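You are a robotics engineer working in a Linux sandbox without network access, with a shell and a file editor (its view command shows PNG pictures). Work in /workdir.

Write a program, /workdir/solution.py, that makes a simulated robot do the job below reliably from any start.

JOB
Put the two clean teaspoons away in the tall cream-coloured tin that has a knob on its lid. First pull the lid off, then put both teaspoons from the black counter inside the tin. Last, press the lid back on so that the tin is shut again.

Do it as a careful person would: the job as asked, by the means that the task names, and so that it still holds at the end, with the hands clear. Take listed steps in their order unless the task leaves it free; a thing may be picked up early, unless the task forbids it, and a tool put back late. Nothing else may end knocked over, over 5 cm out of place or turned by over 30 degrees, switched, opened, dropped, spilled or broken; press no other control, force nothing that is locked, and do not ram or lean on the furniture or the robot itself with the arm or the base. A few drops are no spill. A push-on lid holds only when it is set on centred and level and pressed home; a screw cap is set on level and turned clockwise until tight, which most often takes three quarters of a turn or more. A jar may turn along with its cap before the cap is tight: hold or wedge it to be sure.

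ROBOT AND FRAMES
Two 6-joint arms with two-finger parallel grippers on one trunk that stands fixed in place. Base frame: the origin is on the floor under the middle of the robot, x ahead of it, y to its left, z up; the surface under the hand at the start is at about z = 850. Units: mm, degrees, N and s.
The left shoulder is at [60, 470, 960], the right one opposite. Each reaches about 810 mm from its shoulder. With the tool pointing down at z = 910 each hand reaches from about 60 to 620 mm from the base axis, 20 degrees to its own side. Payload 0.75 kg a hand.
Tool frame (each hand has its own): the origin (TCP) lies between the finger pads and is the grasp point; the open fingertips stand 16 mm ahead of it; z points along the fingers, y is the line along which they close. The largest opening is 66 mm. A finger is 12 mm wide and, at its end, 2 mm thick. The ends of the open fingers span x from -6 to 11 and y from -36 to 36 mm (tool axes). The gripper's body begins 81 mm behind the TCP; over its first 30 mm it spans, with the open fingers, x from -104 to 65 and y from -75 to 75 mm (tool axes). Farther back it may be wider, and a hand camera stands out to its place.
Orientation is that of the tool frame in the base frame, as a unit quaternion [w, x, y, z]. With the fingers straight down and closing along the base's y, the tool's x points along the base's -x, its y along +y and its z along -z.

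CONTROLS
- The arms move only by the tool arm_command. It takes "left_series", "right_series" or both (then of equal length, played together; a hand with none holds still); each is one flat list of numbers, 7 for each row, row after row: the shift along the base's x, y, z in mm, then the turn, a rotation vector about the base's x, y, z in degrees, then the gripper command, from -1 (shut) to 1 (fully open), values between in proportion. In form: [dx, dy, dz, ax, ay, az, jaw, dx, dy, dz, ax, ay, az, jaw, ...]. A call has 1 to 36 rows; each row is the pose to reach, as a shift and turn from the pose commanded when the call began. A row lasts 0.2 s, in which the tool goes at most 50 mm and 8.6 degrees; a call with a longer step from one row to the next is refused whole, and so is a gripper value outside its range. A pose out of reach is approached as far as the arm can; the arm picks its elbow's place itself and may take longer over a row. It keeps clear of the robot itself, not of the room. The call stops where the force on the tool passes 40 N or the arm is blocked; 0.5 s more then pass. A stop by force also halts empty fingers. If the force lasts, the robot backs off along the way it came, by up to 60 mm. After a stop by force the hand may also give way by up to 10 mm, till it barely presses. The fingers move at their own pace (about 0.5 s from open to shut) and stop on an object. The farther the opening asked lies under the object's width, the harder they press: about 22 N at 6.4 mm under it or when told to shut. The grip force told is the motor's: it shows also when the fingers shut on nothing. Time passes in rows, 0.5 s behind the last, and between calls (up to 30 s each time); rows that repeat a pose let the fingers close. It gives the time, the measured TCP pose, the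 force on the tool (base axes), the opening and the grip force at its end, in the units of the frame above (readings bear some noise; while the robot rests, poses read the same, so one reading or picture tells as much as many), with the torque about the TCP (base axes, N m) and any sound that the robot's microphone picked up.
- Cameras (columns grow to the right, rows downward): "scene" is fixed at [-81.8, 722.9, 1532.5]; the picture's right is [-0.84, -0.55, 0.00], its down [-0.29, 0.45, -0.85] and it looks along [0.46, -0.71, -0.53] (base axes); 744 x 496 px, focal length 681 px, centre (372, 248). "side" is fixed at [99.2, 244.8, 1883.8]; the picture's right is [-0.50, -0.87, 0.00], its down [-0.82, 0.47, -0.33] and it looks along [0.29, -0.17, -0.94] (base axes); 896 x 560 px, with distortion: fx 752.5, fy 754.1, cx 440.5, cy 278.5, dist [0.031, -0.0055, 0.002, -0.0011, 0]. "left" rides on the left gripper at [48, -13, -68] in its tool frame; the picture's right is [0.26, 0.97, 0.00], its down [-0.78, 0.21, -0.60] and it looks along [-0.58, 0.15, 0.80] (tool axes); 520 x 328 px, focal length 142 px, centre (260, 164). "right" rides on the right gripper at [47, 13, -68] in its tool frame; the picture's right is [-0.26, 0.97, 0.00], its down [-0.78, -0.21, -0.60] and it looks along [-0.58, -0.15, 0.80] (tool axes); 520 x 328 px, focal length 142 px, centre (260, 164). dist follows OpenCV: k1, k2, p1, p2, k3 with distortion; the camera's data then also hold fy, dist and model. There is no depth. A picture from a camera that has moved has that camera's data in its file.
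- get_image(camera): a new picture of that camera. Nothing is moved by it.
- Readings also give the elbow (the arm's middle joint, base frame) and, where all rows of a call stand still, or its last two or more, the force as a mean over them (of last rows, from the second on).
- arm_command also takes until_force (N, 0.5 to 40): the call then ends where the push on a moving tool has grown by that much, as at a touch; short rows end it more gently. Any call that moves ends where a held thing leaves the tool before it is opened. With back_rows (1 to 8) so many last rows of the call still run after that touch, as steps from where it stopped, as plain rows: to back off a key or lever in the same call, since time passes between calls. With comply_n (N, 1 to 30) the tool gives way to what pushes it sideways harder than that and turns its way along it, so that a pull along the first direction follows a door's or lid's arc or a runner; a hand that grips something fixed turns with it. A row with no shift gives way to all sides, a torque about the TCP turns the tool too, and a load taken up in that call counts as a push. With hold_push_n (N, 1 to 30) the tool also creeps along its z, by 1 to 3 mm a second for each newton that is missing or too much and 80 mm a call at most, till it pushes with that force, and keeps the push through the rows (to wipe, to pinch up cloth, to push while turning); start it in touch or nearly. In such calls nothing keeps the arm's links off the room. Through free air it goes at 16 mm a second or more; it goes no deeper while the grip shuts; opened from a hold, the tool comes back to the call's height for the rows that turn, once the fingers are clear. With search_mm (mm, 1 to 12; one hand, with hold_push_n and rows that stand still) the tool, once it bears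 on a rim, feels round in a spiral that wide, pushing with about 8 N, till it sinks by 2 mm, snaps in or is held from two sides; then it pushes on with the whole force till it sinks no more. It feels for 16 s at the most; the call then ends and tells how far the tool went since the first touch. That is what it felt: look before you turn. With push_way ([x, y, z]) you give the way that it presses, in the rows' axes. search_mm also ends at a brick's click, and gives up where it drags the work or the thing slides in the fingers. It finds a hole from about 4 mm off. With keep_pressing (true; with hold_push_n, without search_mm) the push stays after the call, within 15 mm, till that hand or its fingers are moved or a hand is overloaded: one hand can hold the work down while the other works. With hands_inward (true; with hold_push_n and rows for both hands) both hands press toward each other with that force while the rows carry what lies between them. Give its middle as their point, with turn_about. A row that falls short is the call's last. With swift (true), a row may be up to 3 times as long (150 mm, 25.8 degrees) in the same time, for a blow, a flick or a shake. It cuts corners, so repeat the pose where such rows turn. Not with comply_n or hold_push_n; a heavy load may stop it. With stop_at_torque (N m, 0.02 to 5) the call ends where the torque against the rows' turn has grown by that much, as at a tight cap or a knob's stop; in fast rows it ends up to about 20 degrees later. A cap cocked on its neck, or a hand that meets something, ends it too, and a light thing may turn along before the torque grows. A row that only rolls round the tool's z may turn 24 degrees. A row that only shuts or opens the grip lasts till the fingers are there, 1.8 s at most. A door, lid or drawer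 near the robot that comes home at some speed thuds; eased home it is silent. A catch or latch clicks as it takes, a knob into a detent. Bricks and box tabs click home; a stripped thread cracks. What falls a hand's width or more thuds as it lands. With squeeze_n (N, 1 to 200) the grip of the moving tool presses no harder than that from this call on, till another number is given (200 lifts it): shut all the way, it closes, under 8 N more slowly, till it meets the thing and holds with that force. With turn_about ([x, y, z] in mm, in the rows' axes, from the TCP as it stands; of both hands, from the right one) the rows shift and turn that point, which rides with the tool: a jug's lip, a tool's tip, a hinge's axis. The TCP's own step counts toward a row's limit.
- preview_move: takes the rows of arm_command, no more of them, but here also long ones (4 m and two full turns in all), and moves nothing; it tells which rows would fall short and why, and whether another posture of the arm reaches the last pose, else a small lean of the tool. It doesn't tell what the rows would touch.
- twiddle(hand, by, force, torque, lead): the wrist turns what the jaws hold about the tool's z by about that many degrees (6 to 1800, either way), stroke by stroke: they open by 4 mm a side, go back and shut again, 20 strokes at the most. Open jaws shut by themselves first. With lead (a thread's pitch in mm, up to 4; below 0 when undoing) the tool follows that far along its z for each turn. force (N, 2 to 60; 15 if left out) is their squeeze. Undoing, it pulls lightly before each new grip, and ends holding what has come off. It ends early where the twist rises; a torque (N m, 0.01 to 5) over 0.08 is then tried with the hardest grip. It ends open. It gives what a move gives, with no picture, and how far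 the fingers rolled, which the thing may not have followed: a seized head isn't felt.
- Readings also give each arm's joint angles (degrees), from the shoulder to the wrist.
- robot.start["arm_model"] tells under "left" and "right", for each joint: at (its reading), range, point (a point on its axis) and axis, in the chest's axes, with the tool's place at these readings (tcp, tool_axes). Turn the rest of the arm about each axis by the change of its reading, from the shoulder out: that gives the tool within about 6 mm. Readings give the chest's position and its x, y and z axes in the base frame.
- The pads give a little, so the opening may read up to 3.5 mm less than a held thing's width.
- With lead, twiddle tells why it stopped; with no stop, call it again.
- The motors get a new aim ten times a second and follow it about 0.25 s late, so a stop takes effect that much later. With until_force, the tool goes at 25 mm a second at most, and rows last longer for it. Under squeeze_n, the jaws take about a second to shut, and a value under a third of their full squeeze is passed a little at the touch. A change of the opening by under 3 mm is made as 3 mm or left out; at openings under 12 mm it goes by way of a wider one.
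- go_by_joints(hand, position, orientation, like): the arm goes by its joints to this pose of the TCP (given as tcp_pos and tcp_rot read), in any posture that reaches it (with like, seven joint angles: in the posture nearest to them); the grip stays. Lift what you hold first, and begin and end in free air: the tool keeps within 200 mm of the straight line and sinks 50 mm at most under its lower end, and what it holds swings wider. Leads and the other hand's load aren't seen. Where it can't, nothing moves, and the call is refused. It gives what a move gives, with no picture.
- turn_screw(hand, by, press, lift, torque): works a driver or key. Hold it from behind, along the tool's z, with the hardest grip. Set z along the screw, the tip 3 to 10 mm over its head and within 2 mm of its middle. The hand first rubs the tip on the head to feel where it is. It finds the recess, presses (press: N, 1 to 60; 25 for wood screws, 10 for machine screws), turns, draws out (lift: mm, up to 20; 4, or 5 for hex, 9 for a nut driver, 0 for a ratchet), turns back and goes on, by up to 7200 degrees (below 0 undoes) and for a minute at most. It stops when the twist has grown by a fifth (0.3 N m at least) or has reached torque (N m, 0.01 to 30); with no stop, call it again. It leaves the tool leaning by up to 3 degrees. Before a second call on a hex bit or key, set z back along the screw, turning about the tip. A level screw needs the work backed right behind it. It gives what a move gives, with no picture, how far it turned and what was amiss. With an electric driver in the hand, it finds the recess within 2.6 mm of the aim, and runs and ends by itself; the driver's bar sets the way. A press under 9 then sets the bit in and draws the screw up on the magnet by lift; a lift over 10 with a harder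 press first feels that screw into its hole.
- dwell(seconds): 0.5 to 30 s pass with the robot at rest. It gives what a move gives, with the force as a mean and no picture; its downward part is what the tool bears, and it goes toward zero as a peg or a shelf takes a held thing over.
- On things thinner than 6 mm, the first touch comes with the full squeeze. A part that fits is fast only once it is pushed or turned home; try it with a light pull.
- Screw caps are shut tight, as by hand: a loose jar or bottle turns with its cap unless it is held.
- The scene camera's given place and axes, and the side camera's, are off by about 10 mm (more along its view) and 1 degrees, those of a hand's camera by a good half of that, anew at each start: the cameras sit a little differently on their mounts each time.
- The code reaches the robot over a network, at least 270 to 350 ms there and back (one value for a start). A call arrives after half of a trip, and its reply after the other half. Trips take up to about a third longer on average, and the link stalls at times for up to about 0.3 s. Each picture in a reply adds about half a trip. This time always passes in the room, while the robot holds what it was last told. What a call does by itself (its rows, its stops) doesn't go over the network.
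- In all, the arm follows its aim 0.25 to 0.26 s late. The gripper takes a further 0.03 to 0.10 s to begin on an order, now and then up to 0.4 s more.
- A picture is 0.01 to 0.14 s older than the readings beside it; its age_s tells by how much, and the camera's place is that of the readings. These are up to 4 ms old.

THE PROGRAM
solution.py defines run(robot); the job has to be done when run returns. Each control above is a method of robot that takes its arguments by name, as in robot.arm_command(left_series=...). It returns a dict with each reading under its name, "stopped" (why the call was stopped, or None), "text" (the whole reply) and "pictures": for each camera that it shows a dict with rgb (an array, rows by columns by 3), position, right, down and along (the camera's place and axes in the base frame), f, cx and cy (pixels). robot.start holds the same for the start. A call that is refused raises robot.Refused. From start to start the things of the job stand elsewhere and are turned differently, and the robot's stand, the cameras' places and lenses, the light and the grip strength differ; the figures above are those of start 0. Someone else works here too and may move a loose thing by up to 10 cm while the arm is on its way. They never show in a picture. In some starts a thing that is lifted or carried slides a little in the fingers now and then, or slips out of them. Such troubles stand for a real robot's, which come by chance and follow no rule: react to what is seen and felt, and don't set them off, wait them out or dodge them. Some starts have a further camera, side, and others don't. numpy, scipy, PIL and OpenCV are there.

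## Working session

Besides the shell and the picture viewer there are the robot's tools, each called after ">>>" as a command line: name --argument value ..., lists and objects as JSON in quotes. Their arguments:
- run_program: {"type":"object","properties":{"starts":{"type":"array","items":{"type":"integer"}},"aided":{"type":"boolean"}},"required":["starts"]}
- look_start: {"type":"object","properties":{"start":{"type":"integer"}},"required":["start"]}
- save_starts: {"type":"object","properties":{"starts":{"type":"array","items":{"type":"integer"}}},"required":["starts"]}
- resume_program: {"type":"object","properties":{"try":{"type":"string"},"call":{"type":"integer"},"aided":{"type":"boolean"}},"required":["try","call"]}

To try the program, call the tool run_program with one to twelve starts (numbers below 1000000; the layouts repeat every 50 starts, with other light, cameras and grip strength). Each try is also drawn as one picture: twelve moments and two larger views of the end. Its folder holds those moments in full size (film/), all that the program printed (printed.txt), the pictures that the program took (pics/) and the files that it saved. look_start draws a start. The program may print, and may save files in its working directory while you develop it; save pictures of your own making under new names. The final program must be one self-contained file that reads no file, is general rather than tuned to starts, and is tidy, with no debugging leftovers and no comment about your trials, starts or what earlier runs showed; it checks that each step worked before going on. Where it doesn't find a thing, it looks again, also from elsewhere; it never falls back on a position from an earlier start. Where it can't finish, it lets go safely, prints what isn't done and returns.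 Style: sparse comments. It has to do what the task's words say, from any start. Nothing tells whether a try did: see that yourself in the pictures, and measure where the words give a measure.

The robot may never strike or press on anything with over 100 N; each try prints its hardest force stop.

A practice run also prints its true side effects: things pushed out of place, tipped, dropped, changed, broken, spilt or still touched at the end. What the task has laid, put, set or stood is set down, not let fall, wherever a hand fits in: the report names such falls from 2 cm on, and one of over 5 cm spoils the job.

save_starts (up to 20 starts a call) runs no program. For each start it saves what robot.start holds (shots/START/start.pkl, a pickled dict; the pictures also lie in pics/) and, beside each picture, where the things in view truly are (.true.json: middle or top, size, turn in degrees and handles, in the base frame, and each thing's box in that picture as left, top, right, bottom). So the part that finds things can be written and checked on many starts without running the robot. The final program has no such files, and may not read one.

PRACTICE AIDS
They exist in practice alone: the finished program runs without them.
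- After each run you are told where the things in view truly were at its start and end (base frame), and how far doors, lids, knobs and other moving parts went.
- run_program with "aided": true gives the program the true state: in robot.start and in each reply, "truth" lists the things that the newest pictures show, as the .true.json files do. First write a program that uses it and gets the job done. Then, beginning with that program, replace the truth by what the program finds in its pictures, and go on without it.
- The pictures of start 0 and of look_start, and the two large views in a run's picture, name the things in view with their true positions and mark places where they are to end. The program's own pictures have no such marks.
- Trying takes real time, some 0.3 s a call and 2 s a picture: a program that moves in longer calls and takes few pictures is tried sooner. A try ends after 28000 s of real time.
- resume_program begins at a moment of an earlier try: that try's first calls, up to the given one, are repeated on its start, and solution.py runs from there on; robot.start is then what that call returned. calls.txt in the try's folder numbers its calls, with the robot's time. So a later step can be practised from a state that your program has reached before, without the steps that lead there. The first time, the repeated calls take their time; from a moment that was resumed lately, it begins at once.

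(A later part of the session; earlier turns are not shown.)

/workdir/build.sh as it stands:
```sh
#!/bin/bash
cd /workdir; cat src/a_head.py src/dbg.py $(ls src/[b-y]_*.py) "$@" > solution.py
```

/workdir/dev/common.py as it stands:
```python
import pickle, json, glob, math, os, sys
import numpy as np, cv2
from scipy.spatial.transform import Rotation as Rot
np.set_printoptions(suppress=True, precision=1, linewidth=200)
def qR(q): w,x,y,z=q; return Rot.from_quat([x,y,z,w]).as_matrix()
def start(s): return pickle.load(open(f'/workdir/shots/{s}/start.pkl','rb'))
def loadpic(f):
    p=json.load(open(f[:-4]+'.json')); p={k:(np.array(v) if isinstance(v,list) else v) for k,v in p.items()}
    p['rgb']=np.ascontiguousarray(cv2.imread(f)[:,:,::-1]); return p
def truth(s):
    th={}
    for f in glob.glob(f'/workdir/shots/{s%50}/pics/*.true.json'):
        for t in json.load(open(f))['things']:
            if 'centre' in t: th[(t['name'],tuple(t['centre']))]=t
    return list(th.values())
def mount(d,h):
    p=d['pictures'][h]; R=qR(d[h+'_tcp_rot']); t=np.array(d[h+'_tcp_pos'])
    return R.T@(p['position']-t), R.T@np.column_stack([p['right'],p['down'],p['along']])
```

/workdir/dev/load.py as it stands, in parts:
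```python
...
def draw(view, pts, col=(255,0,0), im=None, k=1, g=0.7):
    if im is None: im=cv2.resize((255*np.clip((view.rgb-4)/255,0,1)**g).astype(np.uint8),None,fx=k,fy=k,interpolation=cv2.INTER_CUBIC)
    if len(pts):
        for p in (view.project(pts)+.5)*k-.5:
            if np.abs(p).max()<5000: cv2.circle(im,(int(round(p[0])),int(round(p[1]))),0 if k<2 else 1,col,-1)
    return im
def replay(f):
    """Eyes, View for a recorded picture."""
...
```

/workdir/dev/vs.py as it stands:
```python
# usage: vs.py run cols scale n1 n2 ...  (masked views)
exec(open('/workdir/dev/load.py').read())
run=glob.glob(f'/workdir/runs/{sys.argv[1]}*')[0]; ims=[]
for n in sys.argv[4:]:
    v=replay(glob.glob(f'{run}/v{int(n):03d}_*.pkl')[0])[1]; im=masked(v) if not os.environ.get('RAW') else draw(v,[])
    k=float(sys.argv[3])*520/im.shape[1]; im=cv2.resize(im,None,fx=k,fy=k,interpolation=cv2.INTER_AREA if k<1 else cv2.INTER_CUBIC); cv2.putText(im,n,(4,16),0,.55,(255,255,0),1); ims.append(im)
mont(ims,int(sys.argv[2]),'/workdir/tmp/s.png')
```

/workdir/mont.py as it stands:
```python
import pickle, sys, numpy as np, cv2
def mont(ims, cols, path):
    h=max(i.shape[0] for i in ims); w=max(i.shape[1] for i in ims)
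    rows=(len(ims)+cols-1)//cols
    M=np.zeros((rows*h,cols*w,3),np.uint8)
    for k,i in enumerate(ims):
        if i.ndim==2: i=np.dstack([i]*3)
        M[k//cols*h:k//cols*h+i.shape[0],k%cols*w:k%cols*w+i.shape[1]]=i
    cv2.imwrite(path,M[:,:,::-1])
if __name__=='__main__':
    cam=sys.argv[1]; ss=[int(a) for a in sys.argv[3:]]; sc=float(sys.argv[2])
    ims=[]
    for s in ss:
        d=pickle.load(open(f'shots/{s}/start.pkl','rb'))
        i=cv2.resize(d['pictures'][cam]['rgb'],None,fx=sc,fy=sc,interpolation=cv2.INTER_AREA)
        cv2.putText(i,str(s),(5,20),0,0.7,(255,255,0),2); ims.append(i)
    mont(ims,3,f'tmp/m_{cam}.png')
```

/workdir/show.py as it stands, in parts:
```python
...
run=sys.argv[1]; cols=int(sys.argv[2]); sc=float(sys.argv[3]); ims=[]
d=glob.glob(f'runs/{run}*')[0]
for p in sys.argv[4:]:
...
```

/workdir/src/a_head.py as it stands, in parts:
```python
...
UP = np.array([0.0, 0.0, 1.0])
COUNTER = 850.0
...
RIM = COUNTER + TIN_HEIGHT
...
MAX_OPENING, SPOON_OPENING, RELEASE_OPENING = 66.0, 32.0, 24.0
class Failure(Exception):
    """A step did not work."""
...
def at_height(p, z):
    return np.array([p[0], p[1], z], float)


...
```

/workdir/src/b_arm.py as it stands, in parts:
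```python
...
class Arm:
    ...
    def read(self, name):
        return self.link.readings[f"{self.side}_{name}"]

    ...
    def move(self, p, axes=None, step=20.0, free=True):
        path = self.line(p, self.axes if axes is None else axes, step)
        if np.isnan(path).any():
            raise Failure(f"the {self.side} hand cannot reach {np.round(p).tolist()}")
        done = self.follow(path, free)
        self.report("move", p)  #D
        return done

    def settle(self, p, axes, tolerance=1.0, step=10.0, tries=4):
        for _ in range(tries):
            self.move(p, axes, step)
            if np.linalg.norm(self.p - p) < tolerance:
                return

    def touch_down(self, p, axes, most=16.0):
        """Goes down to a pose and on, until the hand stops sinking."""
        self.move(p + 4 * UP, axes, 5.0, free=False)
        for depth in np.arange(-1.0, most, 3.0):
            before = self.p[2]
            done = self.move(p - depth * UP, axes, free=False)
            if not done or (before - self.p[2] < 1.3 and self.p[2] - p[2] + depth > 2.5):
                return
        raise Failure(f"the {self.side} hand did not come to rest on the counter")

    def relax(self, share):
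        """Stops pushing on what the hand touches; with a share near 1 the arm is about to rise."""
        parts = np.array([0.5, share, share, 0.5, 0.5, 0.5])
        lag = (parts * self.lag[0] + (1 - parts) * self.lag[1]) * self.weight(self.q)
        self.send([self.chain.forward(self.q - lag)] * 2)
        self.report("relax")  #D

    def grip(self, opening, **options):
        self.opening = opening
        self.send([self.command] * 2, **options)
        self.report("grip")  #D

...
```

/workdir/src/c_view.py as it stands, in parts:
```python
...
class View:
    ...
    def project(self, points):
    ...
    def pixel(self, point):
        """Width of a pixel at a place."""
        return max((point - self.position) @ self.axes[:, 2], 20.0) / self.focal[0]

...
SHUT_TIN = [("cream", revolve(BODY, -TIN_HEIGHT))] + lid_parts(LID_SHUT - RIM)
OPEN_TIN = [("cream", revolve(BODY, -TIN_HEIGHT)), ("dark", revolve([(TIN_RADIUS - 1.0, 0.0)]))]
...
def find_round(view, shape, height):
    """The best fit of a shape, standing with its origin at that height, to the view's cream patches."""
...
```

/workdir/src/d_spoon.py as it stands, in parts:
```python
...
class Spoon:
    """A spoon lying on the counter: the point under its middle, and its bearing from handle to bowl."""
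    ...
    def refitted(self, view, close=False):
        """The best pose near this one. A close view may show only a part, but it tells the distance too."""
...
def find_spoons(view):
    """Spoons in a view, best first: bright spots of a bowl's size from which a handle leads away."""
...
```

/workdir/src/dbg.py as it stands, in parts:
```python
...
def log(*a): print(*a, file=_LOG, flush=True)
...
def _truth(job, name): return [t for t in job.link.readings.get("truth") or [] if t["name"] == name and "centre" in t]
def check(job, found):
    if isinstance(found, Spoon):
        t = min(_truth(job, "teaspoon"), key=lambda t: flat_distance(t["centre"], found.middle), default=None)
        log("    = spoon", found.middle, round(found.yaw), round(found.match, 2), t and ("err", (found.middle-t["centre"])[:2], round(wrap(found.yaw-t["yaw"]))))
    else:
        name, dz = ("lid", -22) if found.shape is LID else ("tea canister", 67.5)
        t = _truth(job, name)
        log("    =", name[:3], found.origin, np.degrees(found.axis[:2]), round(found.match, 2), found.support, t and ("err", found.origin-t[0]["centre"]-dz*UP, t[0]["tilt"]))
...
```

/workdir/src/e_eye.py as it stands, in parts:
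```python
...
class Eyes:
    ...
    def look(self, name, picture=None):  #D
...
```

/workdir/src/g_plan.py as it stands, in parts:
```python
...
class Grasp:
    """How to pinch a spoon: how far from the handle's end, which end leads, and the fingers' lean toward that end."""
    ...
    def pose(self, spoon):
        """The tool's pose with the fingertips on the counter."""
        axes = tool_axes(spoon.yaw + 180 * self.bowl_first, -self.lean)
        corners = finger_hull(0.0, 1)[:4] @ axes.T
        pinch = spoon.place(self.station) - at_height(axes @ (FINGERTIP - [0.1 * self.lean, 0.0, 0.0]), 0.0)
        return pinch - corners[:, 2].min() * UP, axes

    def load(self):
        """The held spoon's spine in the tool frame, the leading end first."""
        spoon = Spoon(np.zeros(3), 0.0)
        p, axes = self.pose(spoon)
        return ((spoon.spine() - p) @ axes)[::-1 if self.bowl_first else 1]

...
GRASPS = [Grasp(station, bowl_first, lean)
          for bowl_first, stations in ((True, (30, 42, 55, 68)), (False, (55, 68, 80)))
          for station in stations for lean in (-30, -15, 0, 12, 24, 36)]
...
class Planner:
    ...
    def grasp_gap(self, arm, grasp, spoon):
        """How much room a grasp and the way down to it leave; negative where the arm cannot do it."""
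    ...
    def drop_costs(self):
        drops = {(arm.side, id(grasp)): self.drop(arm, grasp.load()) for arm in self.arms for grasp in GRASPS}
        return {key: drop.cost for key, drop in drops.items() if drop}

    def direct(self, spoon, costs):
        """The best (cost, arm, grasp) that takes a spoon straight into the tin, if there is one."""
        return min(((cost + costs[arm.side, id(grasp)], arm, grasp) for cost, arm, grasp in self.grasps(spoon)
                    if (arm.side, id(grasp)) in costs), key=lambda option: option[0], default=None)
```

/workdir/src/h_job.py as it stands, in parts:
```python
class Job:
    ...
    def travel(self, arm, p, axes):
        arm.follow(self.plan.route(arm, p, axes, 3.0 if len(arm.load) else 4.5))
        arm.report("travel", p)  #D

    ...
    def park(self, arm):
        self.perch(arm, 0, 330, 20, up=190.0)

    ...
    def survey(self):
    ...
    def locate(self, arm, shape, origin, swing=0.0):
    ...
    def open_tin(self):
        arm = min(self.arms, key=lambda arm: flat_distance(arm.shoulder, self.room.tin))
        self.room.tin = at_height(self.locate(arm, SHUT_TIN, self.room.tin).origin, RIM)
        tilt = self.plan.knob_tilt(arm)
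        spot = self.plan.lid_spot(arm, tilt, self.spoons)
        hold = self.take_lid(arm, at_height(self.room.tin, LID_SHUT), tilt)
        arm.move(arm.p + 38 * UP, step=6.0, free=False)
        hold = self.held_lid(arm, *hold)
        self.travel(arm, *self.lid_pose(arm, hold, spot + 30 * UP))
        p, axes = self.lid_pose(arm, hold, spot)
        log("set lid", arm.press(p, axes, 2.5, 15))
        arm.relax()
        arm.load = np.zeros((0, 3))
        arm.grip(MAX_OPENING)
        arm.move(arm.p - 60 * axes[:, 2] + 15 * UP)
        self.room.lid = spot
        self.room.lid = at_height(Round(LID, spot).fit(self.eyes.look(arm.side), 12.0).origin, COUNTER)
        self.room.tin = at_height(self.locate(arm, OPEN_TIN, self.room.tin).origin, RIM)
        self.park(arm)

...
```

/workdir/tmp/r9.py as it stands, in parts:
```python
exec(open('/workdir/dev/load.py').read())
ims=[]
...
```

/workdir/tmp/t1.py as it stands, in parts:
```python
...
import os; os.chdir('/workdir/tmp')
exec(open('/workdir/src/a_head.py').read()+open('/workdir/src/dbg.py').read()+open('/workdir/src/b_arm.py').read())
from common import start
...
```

View /workdir/tmp/s.png

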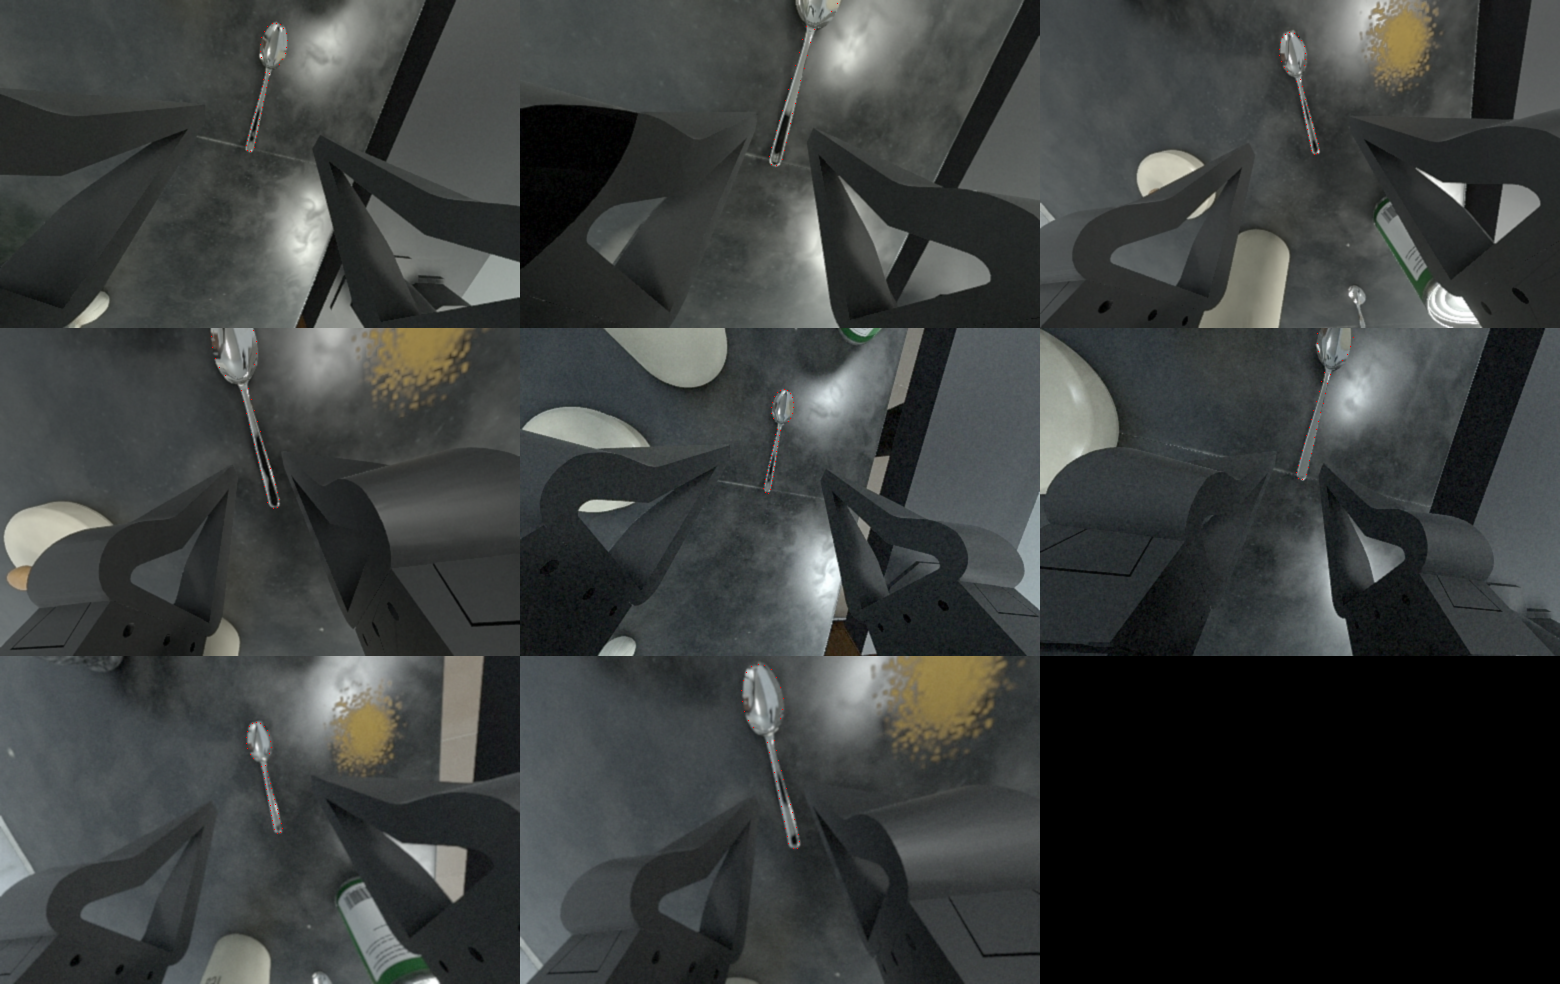

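```bash
cd /workdir; cat > dev/e17.py <<'E'


class Test(Job):
    def take_spoon(self, arm, grasp, spoon):
        p, axes = grasp.pose(spoon)
        self.travel(arm, p + 100 * UP, axes)
        view = self.eyes.look(arm.side)
        spoon = min(find_spoons(view) + [Spoon(spoon.middle + 25*UP, spoon.yaw)], key=lambda seen: np.linalg.norm(seen.middle - spoon.middle))
        spoon = Spoon(at_height(spoon.middle, COUNTER), spoon.yaw).refitted(view, True)
        p, axes = grasp.pose(spoon)
        arm.opening = SPOON_OPENING
        arm.move(p + 30 * UP, axes)
        spoon = spoon.refitted(self.eyes.look(arm.side), True)
        check(self, spoon)
        p, axes = grasp.pose(spoon)
        arm.move(p + 12 * UP, axes, 8.0)
        arm.touch_down(p, axes, 22)
        touch = arm.p[2] - p[2]
        arm.relax(0.65)
        rel = arm.p[2] - p[2]
        arm.grip(0.0)
        w = arm.width
        if not 3.5 < w < 14:
            arm.grip(SPOON_OPENING)
            arm.move(p + 60 * UP, axes, 8.0, free=False)
            print(arm.side[0], grasp, f"MISS z{spoon.middle[2]-850:.0f} touch{touch:.1f} rel{rel:.1f} w{w} m{spoon.match:.2f}")
            return None
        arm.load = grasp.load()
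        arm.move(p + 25 * UP, axes, 8.0, free=False)
        arm.move(p + 100 * UP, axes)
        self.eyes.look(arm.side)
        mid = arm.p + arm.axes@(arm.load[0]+arm.load[-1])/2
        t = min(_truth(self, "teaspoon"), key=lambda t: np.linalg.norm(t["centre"]-mid), default=None)
        print(arm.side[0], "B" if grasp.bowl_first else "H", grasp.station, grasp.lean, f"z{spoon.middle[2]-850:.0f} touch{touch:.1f} rel{rel:.1f} w{w}/{arm.width} m{spoon.match:.2f}", t and (mid-t["centre"]).round(), t and t["tilt"])
        return spoon

    def put_spoon(self, arm, grasp, spoon):
        p, axes = grasp.pose(spoon)
        self.travel(arm, p + 60 * UP, axes)
        arm.move(p + 14 * UP, axes)
        arm.touch_down(p, axes, 22)
        arm.relax(0.65)
        arm.load = np.zeros((0, 3))
        arm.grip(SPOON_OPENING)
        arm.move(p + 25 * UP, axes, 8.0, free=False)
        arm.opening = MAX_OPENING
        arm.move(p + 100 * UP, axes)


def run(robot):
    job = Test(robot)
    job.survey()
    G = [Grasp(*g) for g in ((30,1,24),(42,1,24),(42,1,36),(55,1,36),(42,1,0),(55,1,-36),(80,1,-36),(80,1,-12),(68,0,24),(80,0,36),(80,0,12),(55,0,-24))]
    for spoon in job.spoons[:2]:
        arm = job.arms[int(spoon.middle[1] < 30)]
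        home = Spoon(spoon.middle, -90)
        for g in G:
            if job.plan.grasp_gap(arm, g, home) > 9:
                if job.take_spoon(arm, g, home):
                    job.put_spoon(arm, g, home)
        job.park(arm)
E
./build.sh dev/e17.py
```

```text
(no output)
```

>>> run_program --starts '[109,101]' --aided true

```text
start 109: the program ran to its end; ended at 515 s after 320 calls; force stops 0; side effects: none; picture: runs/024_start109/film.png
truly, at the start (base frame, mm): tea canister middle [594.0, 109.0, 917.0], turned 13.0 degrees; teaspoon middle [460.0, 200.0, 857.0], turned -90.0 degrees; teaspoon middle [480.0, -190.0, 857.0], turned -90.0 degrees; can of tomatoes middle [380.0, 0.0, 905.0], turned -90.0 degrees; lid middle [594.0, 109.0, 993.0], turned 13.0 degrees; ramekin middle [400.0, -360.0, 873.0], turned -90.0 degrees
truly, at the end (base frame, mm): tea canister middle [594.0, 109.0, 917.0], turned 13.0 degrees; teaspoon middle [476.0, 199.0, 857.0], turned -85.0 degrees; teaspoon middle [481.0, -190.0, 857.0], turned -91.0 degrees; ramekin middle [400.0, -360.0, 873.0], turned -90.0 degrees; kitchen scale middle [440.0, -580.0, 859.0], turned -90.0 degrees; kitchen scale tare button middle [354.0, -635.0, 869.0], slid to -0.0 (shut 0.0, open 2.0); mortar middle [648.0, -412.0, 895.0], turned -90.0 degrees; garlic skin middle [608.0, 516.0, 866.0], turned -90.0 degrees; garlic skin middle [613.0, 505.0, 866.0], turned -90.0 degrees; garlic skin middle [629.0, 507.0, 866.0], turned -90.0 degrees; pestle middle [670.0, -620.0, 869.0], turned -65.0 degrees; lid middle [594.0, 109.0, 993.0], turned 13.0 degrees
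truly, parts that move: kitchen scale tare button slides from 0 (shut) to 2 (open) mm: -0 at the start, -0 to -0 on the way, -0 at the end
l B 30 24 z-16 touch9.2 rel9.2 w7.2/7.2 m0.69 [ -4.   6. -12.] 5
l B 42 24 z-13 touch6.7 rel6.7 w7.0/7.0 m0.67 [ -2.   7. -11.] 4
l B 42 36 z-15 touch6.4 rel6.6 w7.0/7.0 m0.78 [ -6.   3. -14.] 1
l B 55 36 z-13 touch4.9 rel4.7 w6.1/6.1 m0.67 [ -6.   6. -14.] 2
l B 42 0 z-3 touch1.2 rel1.5 w7.0/7.0 m0.81 [ 3.  8. -5.] 2
l H 55 -24 z-9 touch3.4 rel3.2 w5.5/5.5 m0.96 [ -3.   1. -10.] 1
r B 42 0 z2 touch-1.8 rel-1.9 w6.7/6.7 m0.92 [ 1. -3. -3.] 2
r B 55 -36 z4 touch-3.1 rel-3.1 w5.8/5.8 m0.92 [ 0. -0. -2.] 2
r B 80 -12 z1 touch-0.6 rel0.2 w4.3/4.3 m1.00 [ 1. -1. -2.] 0
r H 68 24 z2 touch-1.9 rel-1.9 w4.9/4.9 m0.99 [ 0. -5. -3.] 4
r H 80 12 z1 touch-0.9 rel-1.0 w4.1/4.1 m0.92 [ 1. -5. -2.] 1
r Grasp(station=55, bowl_first=0, lean=-24) MISS z13 touch4.6 rel6.7 w0.0 m0.74

start 101: the program ran to its end; ended at 804 s after 543 calls; force stops 0; side effects: none; picture: runs/024_start101/film.png
truly, at the start (base frame, mm): tea canister middle [569.0, -12.0, 917.0], turned 75.0 degrees; teaspoon middle [410.0, 150.0, 857.0], turned -90.0 degrees; teaspoon middle [430.0, -240.0, 857.0], turned -90.0 degrees; can of tomatoes middle [330.0, -50.0, 905.0], turned -90.0 degrees; lid middle [569.0, -12.0, 993.0], turned 75.0 degrees; ramekin middle [350.0, -410.0, 873.0], turned -90.0 degrees
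truly, at the end (base frame, mm): tea canister middle [569.0, -12.0, 917.0], turned 75.0 degrees; teaspoon middle [420.0, 152.0, 857.0], turned -90.0 degrees; teaspoon middle [431.0, -252.0, 857.0], turned -94.0 degrees; ramekin middle [350.0, -410.0, 873.0], turned -90.0 degrees; mortar middle [598.0, -462.0, 895.0], turned -90.0 degrees; kitchen scale middle [390.0, -630.0, 859.0], turned -90.0 degrees; garlic bulb middle [569.0, 469.0, 877.0], turned -90.0 degrees; garlic skin middle [558.0, 466.0, 866.0], turned -90.0 degrees; garlic skin middle [563.0, 455.0, 866.0], turned -90.0 degrees; garlic skin middle [579.0, 457.0, 866.0], turned -90.0 degrees; garlic skin middle [579.0, 474.0, 866.0], turned -90.0 degrees; kitchen scale tare button middle [304.0, -685.0, 869.0], slid to -0.0 (shut 0.0, open 2.0); pestle middle [620.0, -670.0, 869.0], turned -65.0 degrees
truly, parts that move: kitchen scale tare button slides from 0 (shut) to 2 (open) mm: -0 at the start, -0 to -0 on the way, -0 at the end
l B 30 24 z-2 touch0.5 rel0.5 w7.2/7.2 m0.65 [-1. -2. -5.] 3
l B 42 24 z-2 touch-0.7 rel0.6 w6.6/6.6 m0.71 [-1.  0. -4.] 5
l B 42 36 z-2 touch-0.6 rel-0.4 w6.6/6.6 m0.75 [-3. -2. -5.] 4
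l B 55 36 z-2 touch-1.2 rel-0.9 w5.7/5.7 m0.75 [-3. -2. -5.] 4
l B 42 0 z1 touch-1.7 rel-1.5 w6.6/6.6 m0.92 [ 0. -0. -3.] 5
l B 55 -36 z3 touch-1.0 rel-0.7 w5.7/5.7 m0.93 [-0. -3. -1.] 1
l B 80 -12 z0 touch0.6 rel0.8 w4.2/4.2 m0.98 [ 1. -2. -2.] 10
l H 68 24 z1 touch0.5 rel2.9 w4.8/4.8 m1.00 [ 1. -2.  0.] 13
l H 80 36 z4 touch-1.5 rel-1.5 w4.2/4.2 m1.00 [-0. -2. -0.] 12
l H 80 12 z0 touch0.3 rel0.5 w4.2/4.2 m0.99 [ 1.  1. -2.] 12
l H 55 -24 z-3 touch0.2 rel0.5 w5.7/5.7 m0.98 [-1. -2. -6.] 12
r B 30 24 z7 touch-5.5 rel-5.2 w6.9/6.9 m0.89 [ 2.  1. -1.] 3
r B 42 24 z4 touch-2.8 rel-2.5 w6.3/6.3 m0.79 [ 1.  0. -1.] 5
r B 42 36 z7 touch-5.5 rel-5.2 w6.3/6.3 m0.84 [ 1.  4. -1.] 5
r B 55 36 z7 touch-4.9 rel-4.3 w5.7/5.7 m0.79 [2. 3. 0.] 2
r B 42 0 z2 touch-2.9 rel-2.4 w6.3/6.3 m0.93 [ 2. -5. -3.] 3
r B 55 -36 z-9 touch1.8 rel2.1 w5.7/5.7 m0.86 [ -4.  -1. -10.] 1
r B 80 -12 z-7 touch5.0 rel5.2 w4.2/4.2 m1.00 [-1.  1. -6.] 7
r H 68 24 z-6 touch2.7 rel3.1 w4.8/4.8 m0.70 [-1.  2. -6.] 17
r H 80 12 z-1 touch-0.5 rel-0.2 w4.2/4.2 m0.65 [ 0.  1. -3.] 4
r H 55 -24 z4 touch-2.0 rel-0.4 w6.0/6.0 m0.84 [ 3. 11. -0.] 2
```

```bash
cd /workdir; tail -22 runs/024_start109/dbg.txt | sed 's/array(//g; s/  */ /g; s/\[ /[/g' | cut -c1-190
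```

```text
[300] r move t=478.1 p=[479.5 -210.8 881.1] err=[-0.2 0.8 0.5] tilt=12.0 F=[3.8, 2.3, 6.1] w=4.1 e=[-0.06, 0.22, -0.18, -0.18, 0.39, 0.45]
[301] r move t=479.7 p=[479.4 -211.8 869.7] err=[-0.3 -0.2 -0.9] tilt=11.8 F=[1.0, 0.7, 5.5] w=4.1 e=[0.1, 0.33, -0.17, -0.3, 0.45, 0.25]
[302] r move t=481.0 p=[479.8 -211.4 867.5] err=[0.1 0.2 -0.1] tilt=12.0 F=[4.1, 2.0, 7.0] w=4.1 e=[0.09, 0.23, -0.14, -0.2, 0.29, 0.26]
[303] r move t=482.2 p=[480.2 -211. 867. ] err=[0.5 0.6 2.4] tilt=12.1 F=[-4.0, -2.5, 9.4] w=4.1 e=[0.1, 0.05, -0.35, -0.2, 0.56, 0.34]
[304] r move t=483.5 p=[481.5 -210.5 866.8] err=[1.8 1.1 5.2] tilt=12.3 F=[1.2, 0.6, 12.2] w=4.1 e=[0.04, -0.13, -0.59, -0.09, 0.67, 0.29]
[305] r relax t=484.8 p=[481.2 -210.5 866.8] err=None tilt=12.4 F=[-8.0, -3.0, -5.4] w=4.1 e=[-0.07, 1.79, 0.39, 0.09, 0.22, -0.14]
[306] r grip t=487.1 p=[481.5 -210.4 867.3] err=None tilt=12.4 F=[-3.0, -0.8, -0.5] w=32.2 e=[-0.08, 1.8, 0.26, 0.07, 0.33, -0.11]
[307] r move t=489.0 p=[479.8 -210.7 891.5] err=[0.1 0.9 -0.1] tilt=12.4 F=[-1.8, -0.5, -9.3] w=32.2 e=[-0.12, 2.63, 0.74, 0.44, -0.33, -0.71]
[308] r move t=491.0 p=[479.3 -212. 967. ] err=[-0.4 -0.4 0.4] tilt=12.1 F=[-1.4, -0.2, -9.5] w=66.1 e=[-0.16, 2.4, 0.96, 0.12, -0.32, -0.48]
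[309] r travel t=494.5 p=[479.5 -180.2 968.3] err=[-0.2 -0.3 -0.4] tilt=23.7 F=[-24.2, -22.6, -8.7] w=66.1 e=[-0.22, -0.06, 1.48, 0.38, -0.67, -0.09]
 view 46 right [310]
[311] r move t=497.2 p=[479.2 -187.9 899.8] err=[-0.6 0. -2.1] tilt=23.9 F=[3.2, 3.0, 5.2] w=31.9 e=[-0.04, 0.33, -0.28, 0.22, 0.56, -0.22]
 view 47 right [312]
 = spoon [483.3 -192.6 862.7] 269 0.74 ('err', [2.3, -2.6]), 0)
[313] r move t=499.4 p=[481.5 -177. 894.3] err=[-2.1 -0.6 0.9] tilt=24.2 F=[-20.7, -19.2, -0.9] w=31.9 e=[-0.07, -0.14, 1.64, 0.24, -0.37, 0.48]
[314] r move t=500.9 p=[483. -175.7 881.2] err=[-0.6 0.7 -4.2] tilt=24.0 F=[1.5, 1.3, 5.5] w=31.9 e=[0.11, 0.19, 0.21, 0.07, -0.09, -0.01]
[315] r move t=502.1 p=[484. -175.2 886. ] err=[0.4 1.2 3.6] tilt=23.9 F=[-2.8, -2.1, -9.2] w=31.9 e=[0.08, 3.01, 0.46, 0.02, 0.24, 0.16]
[316] r relax t=503.5 p=[484.7 -174.3 888.1] err=None tilt=23.7 F=[-12.3, -10.6, -6.6] w=31.9 e=[-0.05, 1.81, 0.49, 0.17, 0.08, 0.11]
[317] r grip t=505.1 p=[485.1 -174.1 888.4] err=None tilt=23.5 F=[7.5, 6.6, -1.3] w=0.0 e=[-0.06, 1.66, 0.66, 0.18, -0.19, 0.06]
[318] r grip t=507.0 p=[485.1 -174.2 888.6] err=None tilt=23.5 F=[-3.4, -5.3, -1.1] w=31.9 e=[-0.07, 1.63, 0.68, 0.18, -0.18, 0.05]
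[319] r move t=509.7 p=[484.2 -175.1 940.7] err=[0.6 1.3 -0.7] tilt=24.0 F=[-24.5, -21.7, -5.8] w=31.9 e=[0.08, 0.34, 0.78, 0.19, -0.35, 0.16]
[320] r travel t=514.9 p=[391.1 -469.1 1151.1] err=[1.2 1. 1.2] tilt=20.3 F=[13.6, 1.7, 11.7] w=31.9 e=[0.49, 1.68, -0.51, -0.48, 0.41, 0.42]
```

```bash
cd /workdir; python3 - <<'E'
s=open('src/b_arm.py').read()
a=s.index('    def touch_down'); b=s.index('    def relax')
s=s[:a]+'''    def touch_down(self, p, axes, most=24.0):
        """Goes down to a pose and on, until the hand stops sinking."""
        height = p[2] + 7
        while height > p[2] - most:
            before = self.p[2]
            height = min(height, before) - 3
            done = self.move(at_height(p, height), axes, 5.0, free=False)
            if not done or (before - self.p[2] < 1.3 and self.p[2] - height > 4):
                return
        raise Failure(f"the {self.side} hand did not come to rest on the counter")

'''+s[b:]
open('src/b_arm.py','w').write(s)
s=open('src/h_job.py').read()
s=s.replace('''        log("set lid", arm.press(p, axes, 2.5, 15))
        arm.relax()''','''        arm.touch_down(p, axes)
        arm.relax(0.5)''')
open('src/h_job.py','w').write(s)
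s=open('dev/e17.py').read()
s=s[:s.index('def run')]+'''def run(robot):
    job = Test(robot)
    job.survey()
    job.open_tin()
    for spoon, extra in zip(job.spoons[:2], (None, 90)):
        _, arm, grasp = job.plan.direct(spoon, job.plan.drop_costs())
        job.room.tin = at_height(job.locate(arm, OPEN_TIN, job.room.tin).origin, RIM)
        job.take_spoon(arm, grasp, spoon)
        drop = job.plan.drop(arm, arm.load)
        job.travel(arm, job.room.tin + drop.entry, drop.axes)
        arm.settle(job.room.tin + drop.entry, drop.axes, 3.0)
        part = 0.25 if extra is None else 0.6
        arm.move(job.room.tin + drop.entry + part*(drop.end-drop.entry), drop.axes, 12.0, free=False)
        print("tip", arm.p+arm.axes@arm.load[0]-job.room.tin+135*UP)
        arm.load = np.zeros((0, 3))
        arm.grip(RELEASE_OPENING if grasp.bowl_first else 44.0)
        arm.move(job.room.tin + drop.entry, drop.axes, free=False)
        job.locate(arm, OPEN_TIN, job.room.tin)
        job.park(arm)
    print(job.link.sounds)
'''
open('dev/e18.py','w').write(s)
E
./build.sh dev/e18.py
```

```text
(no output)
```

>>> run_program --starts '[101]' --aided true

```text
start 101: the program crashed; ended at 145 s after 79 calls; force stops 0; side effects: none; picture: runs/025_start101/film.png
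truly, at the start (base frame, mm): tea canister middle [569.0, -12.0, 917.0], turned 75.0 degrees; teaspoon middle [410.0, 150.0, 857.0], turned -90.0 degrees; teaspoon middle [430.0, -240.0, 857.0], turned -90.0 degrees; can of tomatoes middle [330.0, -50.0, 905.0], turned -90.0 degrees; lid middle [569.0, -12.0, 993.0], turned 75.0 degrees; ramekin middle [350.0, -410.0, 873.0], turned -90.0 degrees
truly, at the end (base frame, mm): tea canister middle [568.0, -12.0, 917.0], turned 76.0 degrees; teaspoon middle [416.0, 147.0, 857.0], turned -83.0 degrees; teaspoon middle [430.0, -240.0, 857.0], turned -90.0 degrees; can of tomatoes middle [330.0, -50.0, 905.0], turned -90.0 degrees; ramekin middle [350.0, -410.0, 873.0], turned -90.0 degrees; garlic skin middle [563.0, 455.0, 866.0], turned -90.0 degrees; garlic skin middle [558.0, 466.0, 866.0], turned -90.0 degrees; garlic skin middle [579.0, 457.0, 866.0], turned -90.0 degrees; garlic bulb middle [569.0, 469.0, 877.0], turned -90.0 degrees; garlic skin middle [579.0, 474.0, 866.0], turned -90.0 degrees; kitchen scale middle [390.0, -630.0, 859.0], turned -90.0 degrees; mortar middle [598.0, -462.0, 895.0], turned -90.0 degrees; kitchen scale tare button middle [304.0, -685.0, 869.0], slid to -0.0 (shut 0.0, open 2.0); pestle middle [620.0, -670.0, 869.0], turned -65.0 degrees; bowl middle [750.0, 450.0, 884.0], turned -90.0 degrees; lid middle [646.0, -170.0, 872.0], turned 60.0 degrees
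truly, parts that move: kitchen scale tare button slides from 0 (shut) to 2 (open) mm: -0 at the start, -0 to -0 on the way, -0 at the end
l Grasp(station=30, bowl_first=True, lean=24) MISS z-4 touch1.6 rel1.8 w0.0 m0.67
Traceback (most recent call last):
  File "solution.py", line 1341, in run
    drop = job.plan.drop(arm, arm.load)
  File "solution.py", line 1032, in drop
    ahead, spine = heading(azimuth), load[0] - load[-1]
                                     ~~~~^^^
IndexError: index 0 is out of bounds for axis 0 with size 0
```

```bash
cd /workdir; tail -14 runs/025_start101/dbg.txt | sed 's/array(//g; s/  */ /g; s/\[ /[/g' | cut -c1-190; python3 dev/vs.py 025 2 1.3 21 22
```

```text
[67] l travel t=128.4 p=[415.4 201.7 965.9] err=[-0. 1.2 0. ] tilt=23.9 F=[14.3, -8.6, -1.6] w=66.0 e=[-0.14, 2.09, 0.19, 0.19, -0.41, 0.51]
 view 21 left [68]
[69] l move t=131.1 p=[413. 196. 894.7] err=[0. -1.4 2.5] tilt=24.0 F=[3.0, -0.8, 6.0] w=32.1 e=[0.02, 0.08, -0.22, 0.33, 0.54, 0.02]
 view 22 left [70]
 = spoon [408.6 148.3 846.3] 270 0.67 ('err', [-1.4, -1.7]), 0)
[71] l move t=133.3 p=[409.6 196.1 874.4] err=[0.6 0.2 0.2] tilt=24.0 F=[2.5, -0.5, 5.9] w=32.1 e=[0.16, 0.15, -0.11, 0.28, 0.38, 0.03]
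[72] l move t=134.7 p=[409.8 195.9 866.3] err=[0.8 0. 0.1] tilt=24.0 F=[2.4, -0.7, 6.0] w=32.1 e=[0.16, 0.18, -0.16, 0.31, 0.32, -0.12]
[73] l move t=135.9 p=[410. 195.9 864.1] err=[1. 0. 0.9] tilt=24.0 F=[2.9, 1.4, 8.8] w=31.8 e=[0.18, 0.14, -0.28, 0.37, 0.5, -0.04]
[74] l move t=137.2 p=[410.4 195.8 863.9] err=[1.4 -0.1 3.7] tilt=24.1 F=[3.4, 2.3, 15.1] w=31.2 e=[0.17, -0.23, -0.3, 0.49, 0.59, -0.22]
[75] l move t=138.6 p=[410.5 195.9 863.8] err=[1.5 0. 6.6] tilt=24.4 F=[2.4, 4.4, 19.9] w=30.9 e=[0.28, -0.64, -0.2, 0.23, 0.69, -0.02]
[76] l relax t=139.8 p=[410. 196.1 864. ] err=None tilt=24.3 F=[-4.3, 2.3, -1.8] w=31.5 e=[-0.05, 1.41, 0.5, 0.13, 0.15, 0.07]
[77] l grip t=141.3 p=[412.5 195.9 870.7] err=None tilt=24.9 F=[0.1, 1.4, 2.4] w=0.0 e=[0.08, 0.55, 0.52, 0.02, -0.08, 0.16]
[78] l grip t=142.7 p=[412.6 195.9 870.7] err=None tilt=24.9 F=[-3.1, 4.2, 0.4] w=32.1 e=[0.09, 0.56, 0.49, 0.03, -0.07, 0.16]
[79] l move t=145.1 p=[408. 196.7 922. ] err=[-1. 0.8 -0.2] tilt=23.9 F=[1.7, -0.7, -8.7] w=32.1 e=[0.08, 1.88, 1.23, -0.06, -0.65, 0.29]
```

View /workdir/tmp/s.png

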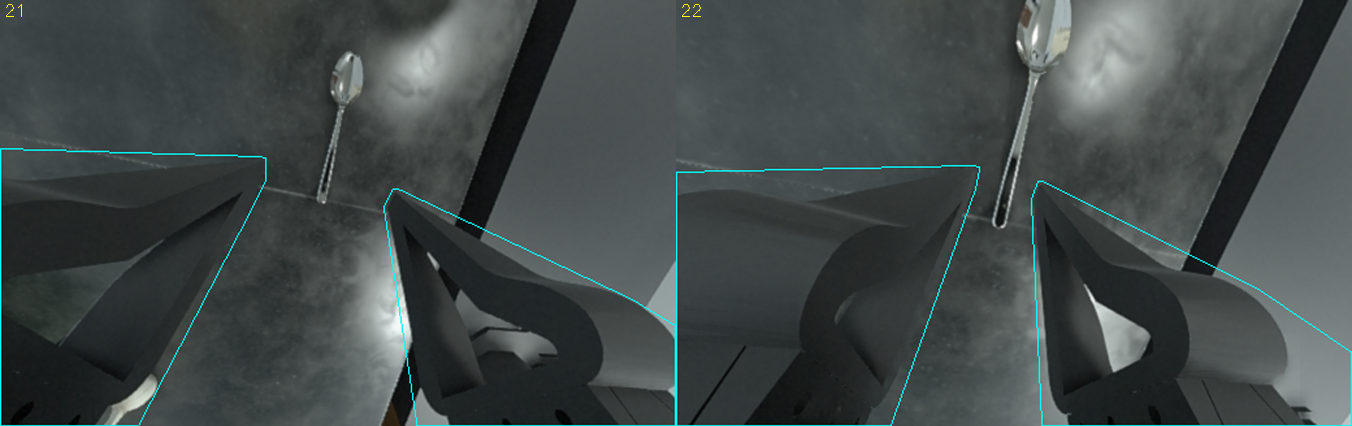

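```bash
cd /workdir; sed -i 's/self.p\[2\] - height > 4)/self.p[2] - height > 3.2)/' src/b_arm.py; sed -i 's/((True, (30, 42, 55, 68))/((True, (45, 56, 68))/' src/g_plan.py; ./build.sh dev/e18.py
```

```text
(no output)
```

>>> run_program --starts '[101]' --aided true

```text
start 101: the program ran to its end; ended at 218 s after 119 calls; force stops 0; side effects: none; picture: runs/026_start101/film.png
truly, at the start (base frame, mm): tea canister middle [569.0, -12.0, 917.0], turned 75.0 degrees; teaspoon middle [410.0, 150.0, 857.0], turned -90.0 degrees; teaspoon middle [430.0, -240.0, 857.0], turned -90.0 degrees; can of tomatoes middle [330.0, -50.0, 905.0], turned -90.0 degrees; lid middle [569.0, -12.0, 993.0], turned 75.0 degrees; ramekin middle [350.0, -410.0, 873.0], turned -90.0 degrees
truly, at the end (base frame, mm): tea canister middle [569.0, -13.0, 917.0], turned 75.0 degrees; teaspoon middle [589.0, -25.0, 921.0], turned 142.0 degrees; teaspoon middle [585.0, -7.0, 918.0], turned -149.0 degrees; ramekin middle [350.0, -410.0, 873.0], turned -90.0 degrees; garlic bulb middle [569.0, 469.0, 877.0], turned -90.0 degrees; kitchen scale middle [390.0, -630.0, 859.0], turned -90.0 degrees; mortar middle [598.0, -462.0, 895.0], turned -90.0 degrees; garlic skin middle [558.0, 466.0, 866.0], turned -90.0 degrees; garlic skin middle [563.0, 455.0, 866.0], turned -90.0 degrees; garlic skin middle [579.0, 457.0, 866.0], turned -90.0 degrees; garlic skin middle [579.0, 474.0, 866.0], turned -90.0 degrees; kitchen scale tare button middle [304.0, -685.0, 869.0], slid to -0.0 (shut 0.0, open 2.0); pestle middle [620.0, -670.0, 869.0], turned -65.0 degrees
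truly, parts that move: kitchen scale tare button slides from 0 (shut) to 2 (open) mm: -0 at the start, -0 to -0 on the way, -0 at the end
l B 45 24 z-1 touch-0.4 rel-0.1 w6.3/6.3 m0.61 [-2. -2. -4.] 1
tip [ -3.8   4.8 125.1]
r B 45 24 z5 touch-4.4 rel-4.1 w6.3/6.3 m0.83 [ 2.  3. -2.] 6
tip [-7.1 -6.  88.9]
['pop', 'thud']
```

```bash
cd /workdir; grep "view\|= tea" runs/026_start101/dbg.txt | tail -16 | tr '\n' ' ' | cut -c1-900; cat > tmp/r10.py <<'E'
exec(open('/workdir/dev/load.py').read())
run=sys.argv[1]; ims=[]
for n in sys.argv[2:]:
    v=replay(glob.glob(glob.glob(f'runs/{run}*')[0]+f'/v{int(n):03d}_*.pkl')[0])[1]
    t=find_round(v,OPEN_TIN,RIM) or find_round(v,SHUT_TIN,RIM)
    c=v.project(t.origin-20*UP).astype(int); r=int(110/v.pixel(t.origin))
    im=np.pad(draw(v,[]),((r,r),(r,r),(0,0)))[c[1]:c[1]+2*r,c[0]:c[0]+2*r]
    ims.append(cv2.resize(im,(380,380),interpolation=cv2.INTER_CUBIC))
mont(ims,4,'tmp/s.png')
E
python3 tmp/r10.py 026 20 24 25 29
```

```text
  view 19 right [65]     = tea [563.   -6.4 988.2] [-0.4  1.9] 1.0 142 ('err', array([-6. ,  6.6,  3.7]), 0)   view 20 left [68]     = tea [566.5 -14.  984.1] [-0.1 -2. ] 0.98 146 ('err', array([-2.5, -1. , -0.4]), 0)   view 21 left [70]   view 22 left [72]   view 23 left [82]   view 24 left [90]     = tea [566.8 -14.8 985. ] [-0.2 -1.9] 0.99 147 ('err', array([-2.2, -1.8,  0.5]), 0)   view 25 right [93]     = tea [563.2  -6.4 988.4] [-0.5  1.8] 1.0 147 ('err', array([-5.8,  6.6,  3.9]), 0)   view 26 right [95]   view 27 right [97]   view 28 right [108]   view 29 right [118]     = tea [563.6  -5.5 989. ] [-0.6  1.7] 1.0 146 ('err', array([-5.4,  7.5,  4.5]), 0) 
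```

View /workdir/tmp/s.png

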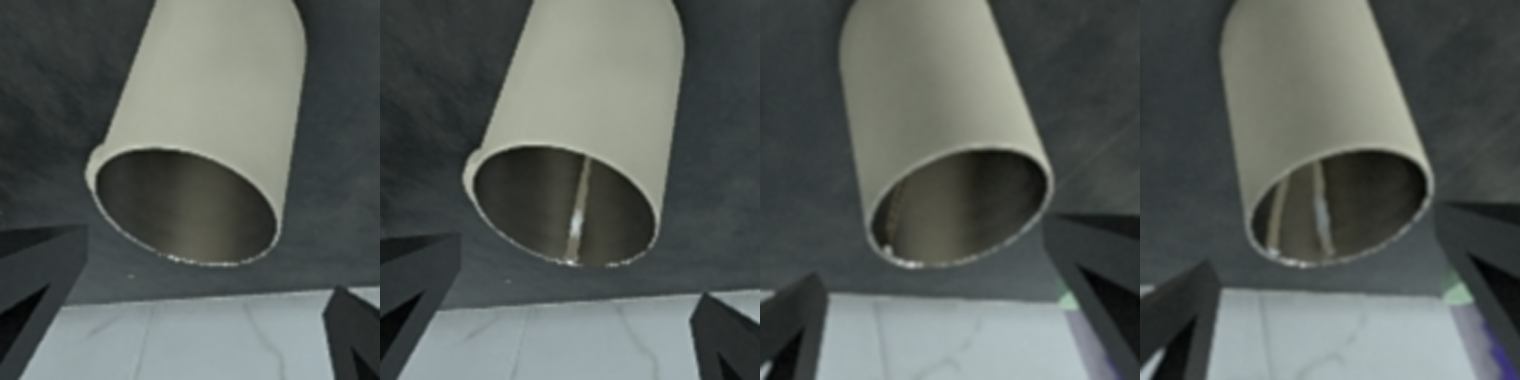

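```bash
cd /workdir; python3 - <<'E'
exec(open('/workdir/dev/load.py').read())
print(start(0)['arm_model']['left']['range'], [k for k in start(0) if 'left' not in k and 'right' not in k])
E
cat runs/*/dbg.txt runs/*/printed.txt 2>/dev/null | grep -o "!!.*\|[a-z ]*left the tool.*" | sed 's/[0-9.]\+/N/g' | cut -c1-150| sort | uniq -c | sort -rn | head; sed -n 2,3p runs/026_start101/calls.txt | cut -c1-200; tail -n 3 runs/026_start101/calls.txt | cut -c1-200
```

```text
[[-175.0, 175.0], [-104.0, 70.0], [0.0, 0.0], [2.0, 178.0], [-175.0, 175.0], [-105.0, 126.0], [-175.0, 175.0]] ['stopped', 'text', 't', 'chest position', 'chest axes', 'pictures', 'arm_model']
     11 !! pop None
     10 !! None stopped in row N (left hand): the force on the tool passed its limit at N N (the readings are from after the stop); the commanded pose is now 
      6 !! None stopped in row N (right hand): the force on the tool passed its limit at N N (the readings are from after the stop); the commanded pose is now
      2 !! snap None
      1 !! thud None
      1 !! None stopped in row N (left hand): the held thing left the tool; the commanded pose is now the measured one
2 6.0 s arm_command
3 7.6 s arm_command
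117 214.2 s arm_command
118 214.6 s get_image
119 218.2 s arm_command
```

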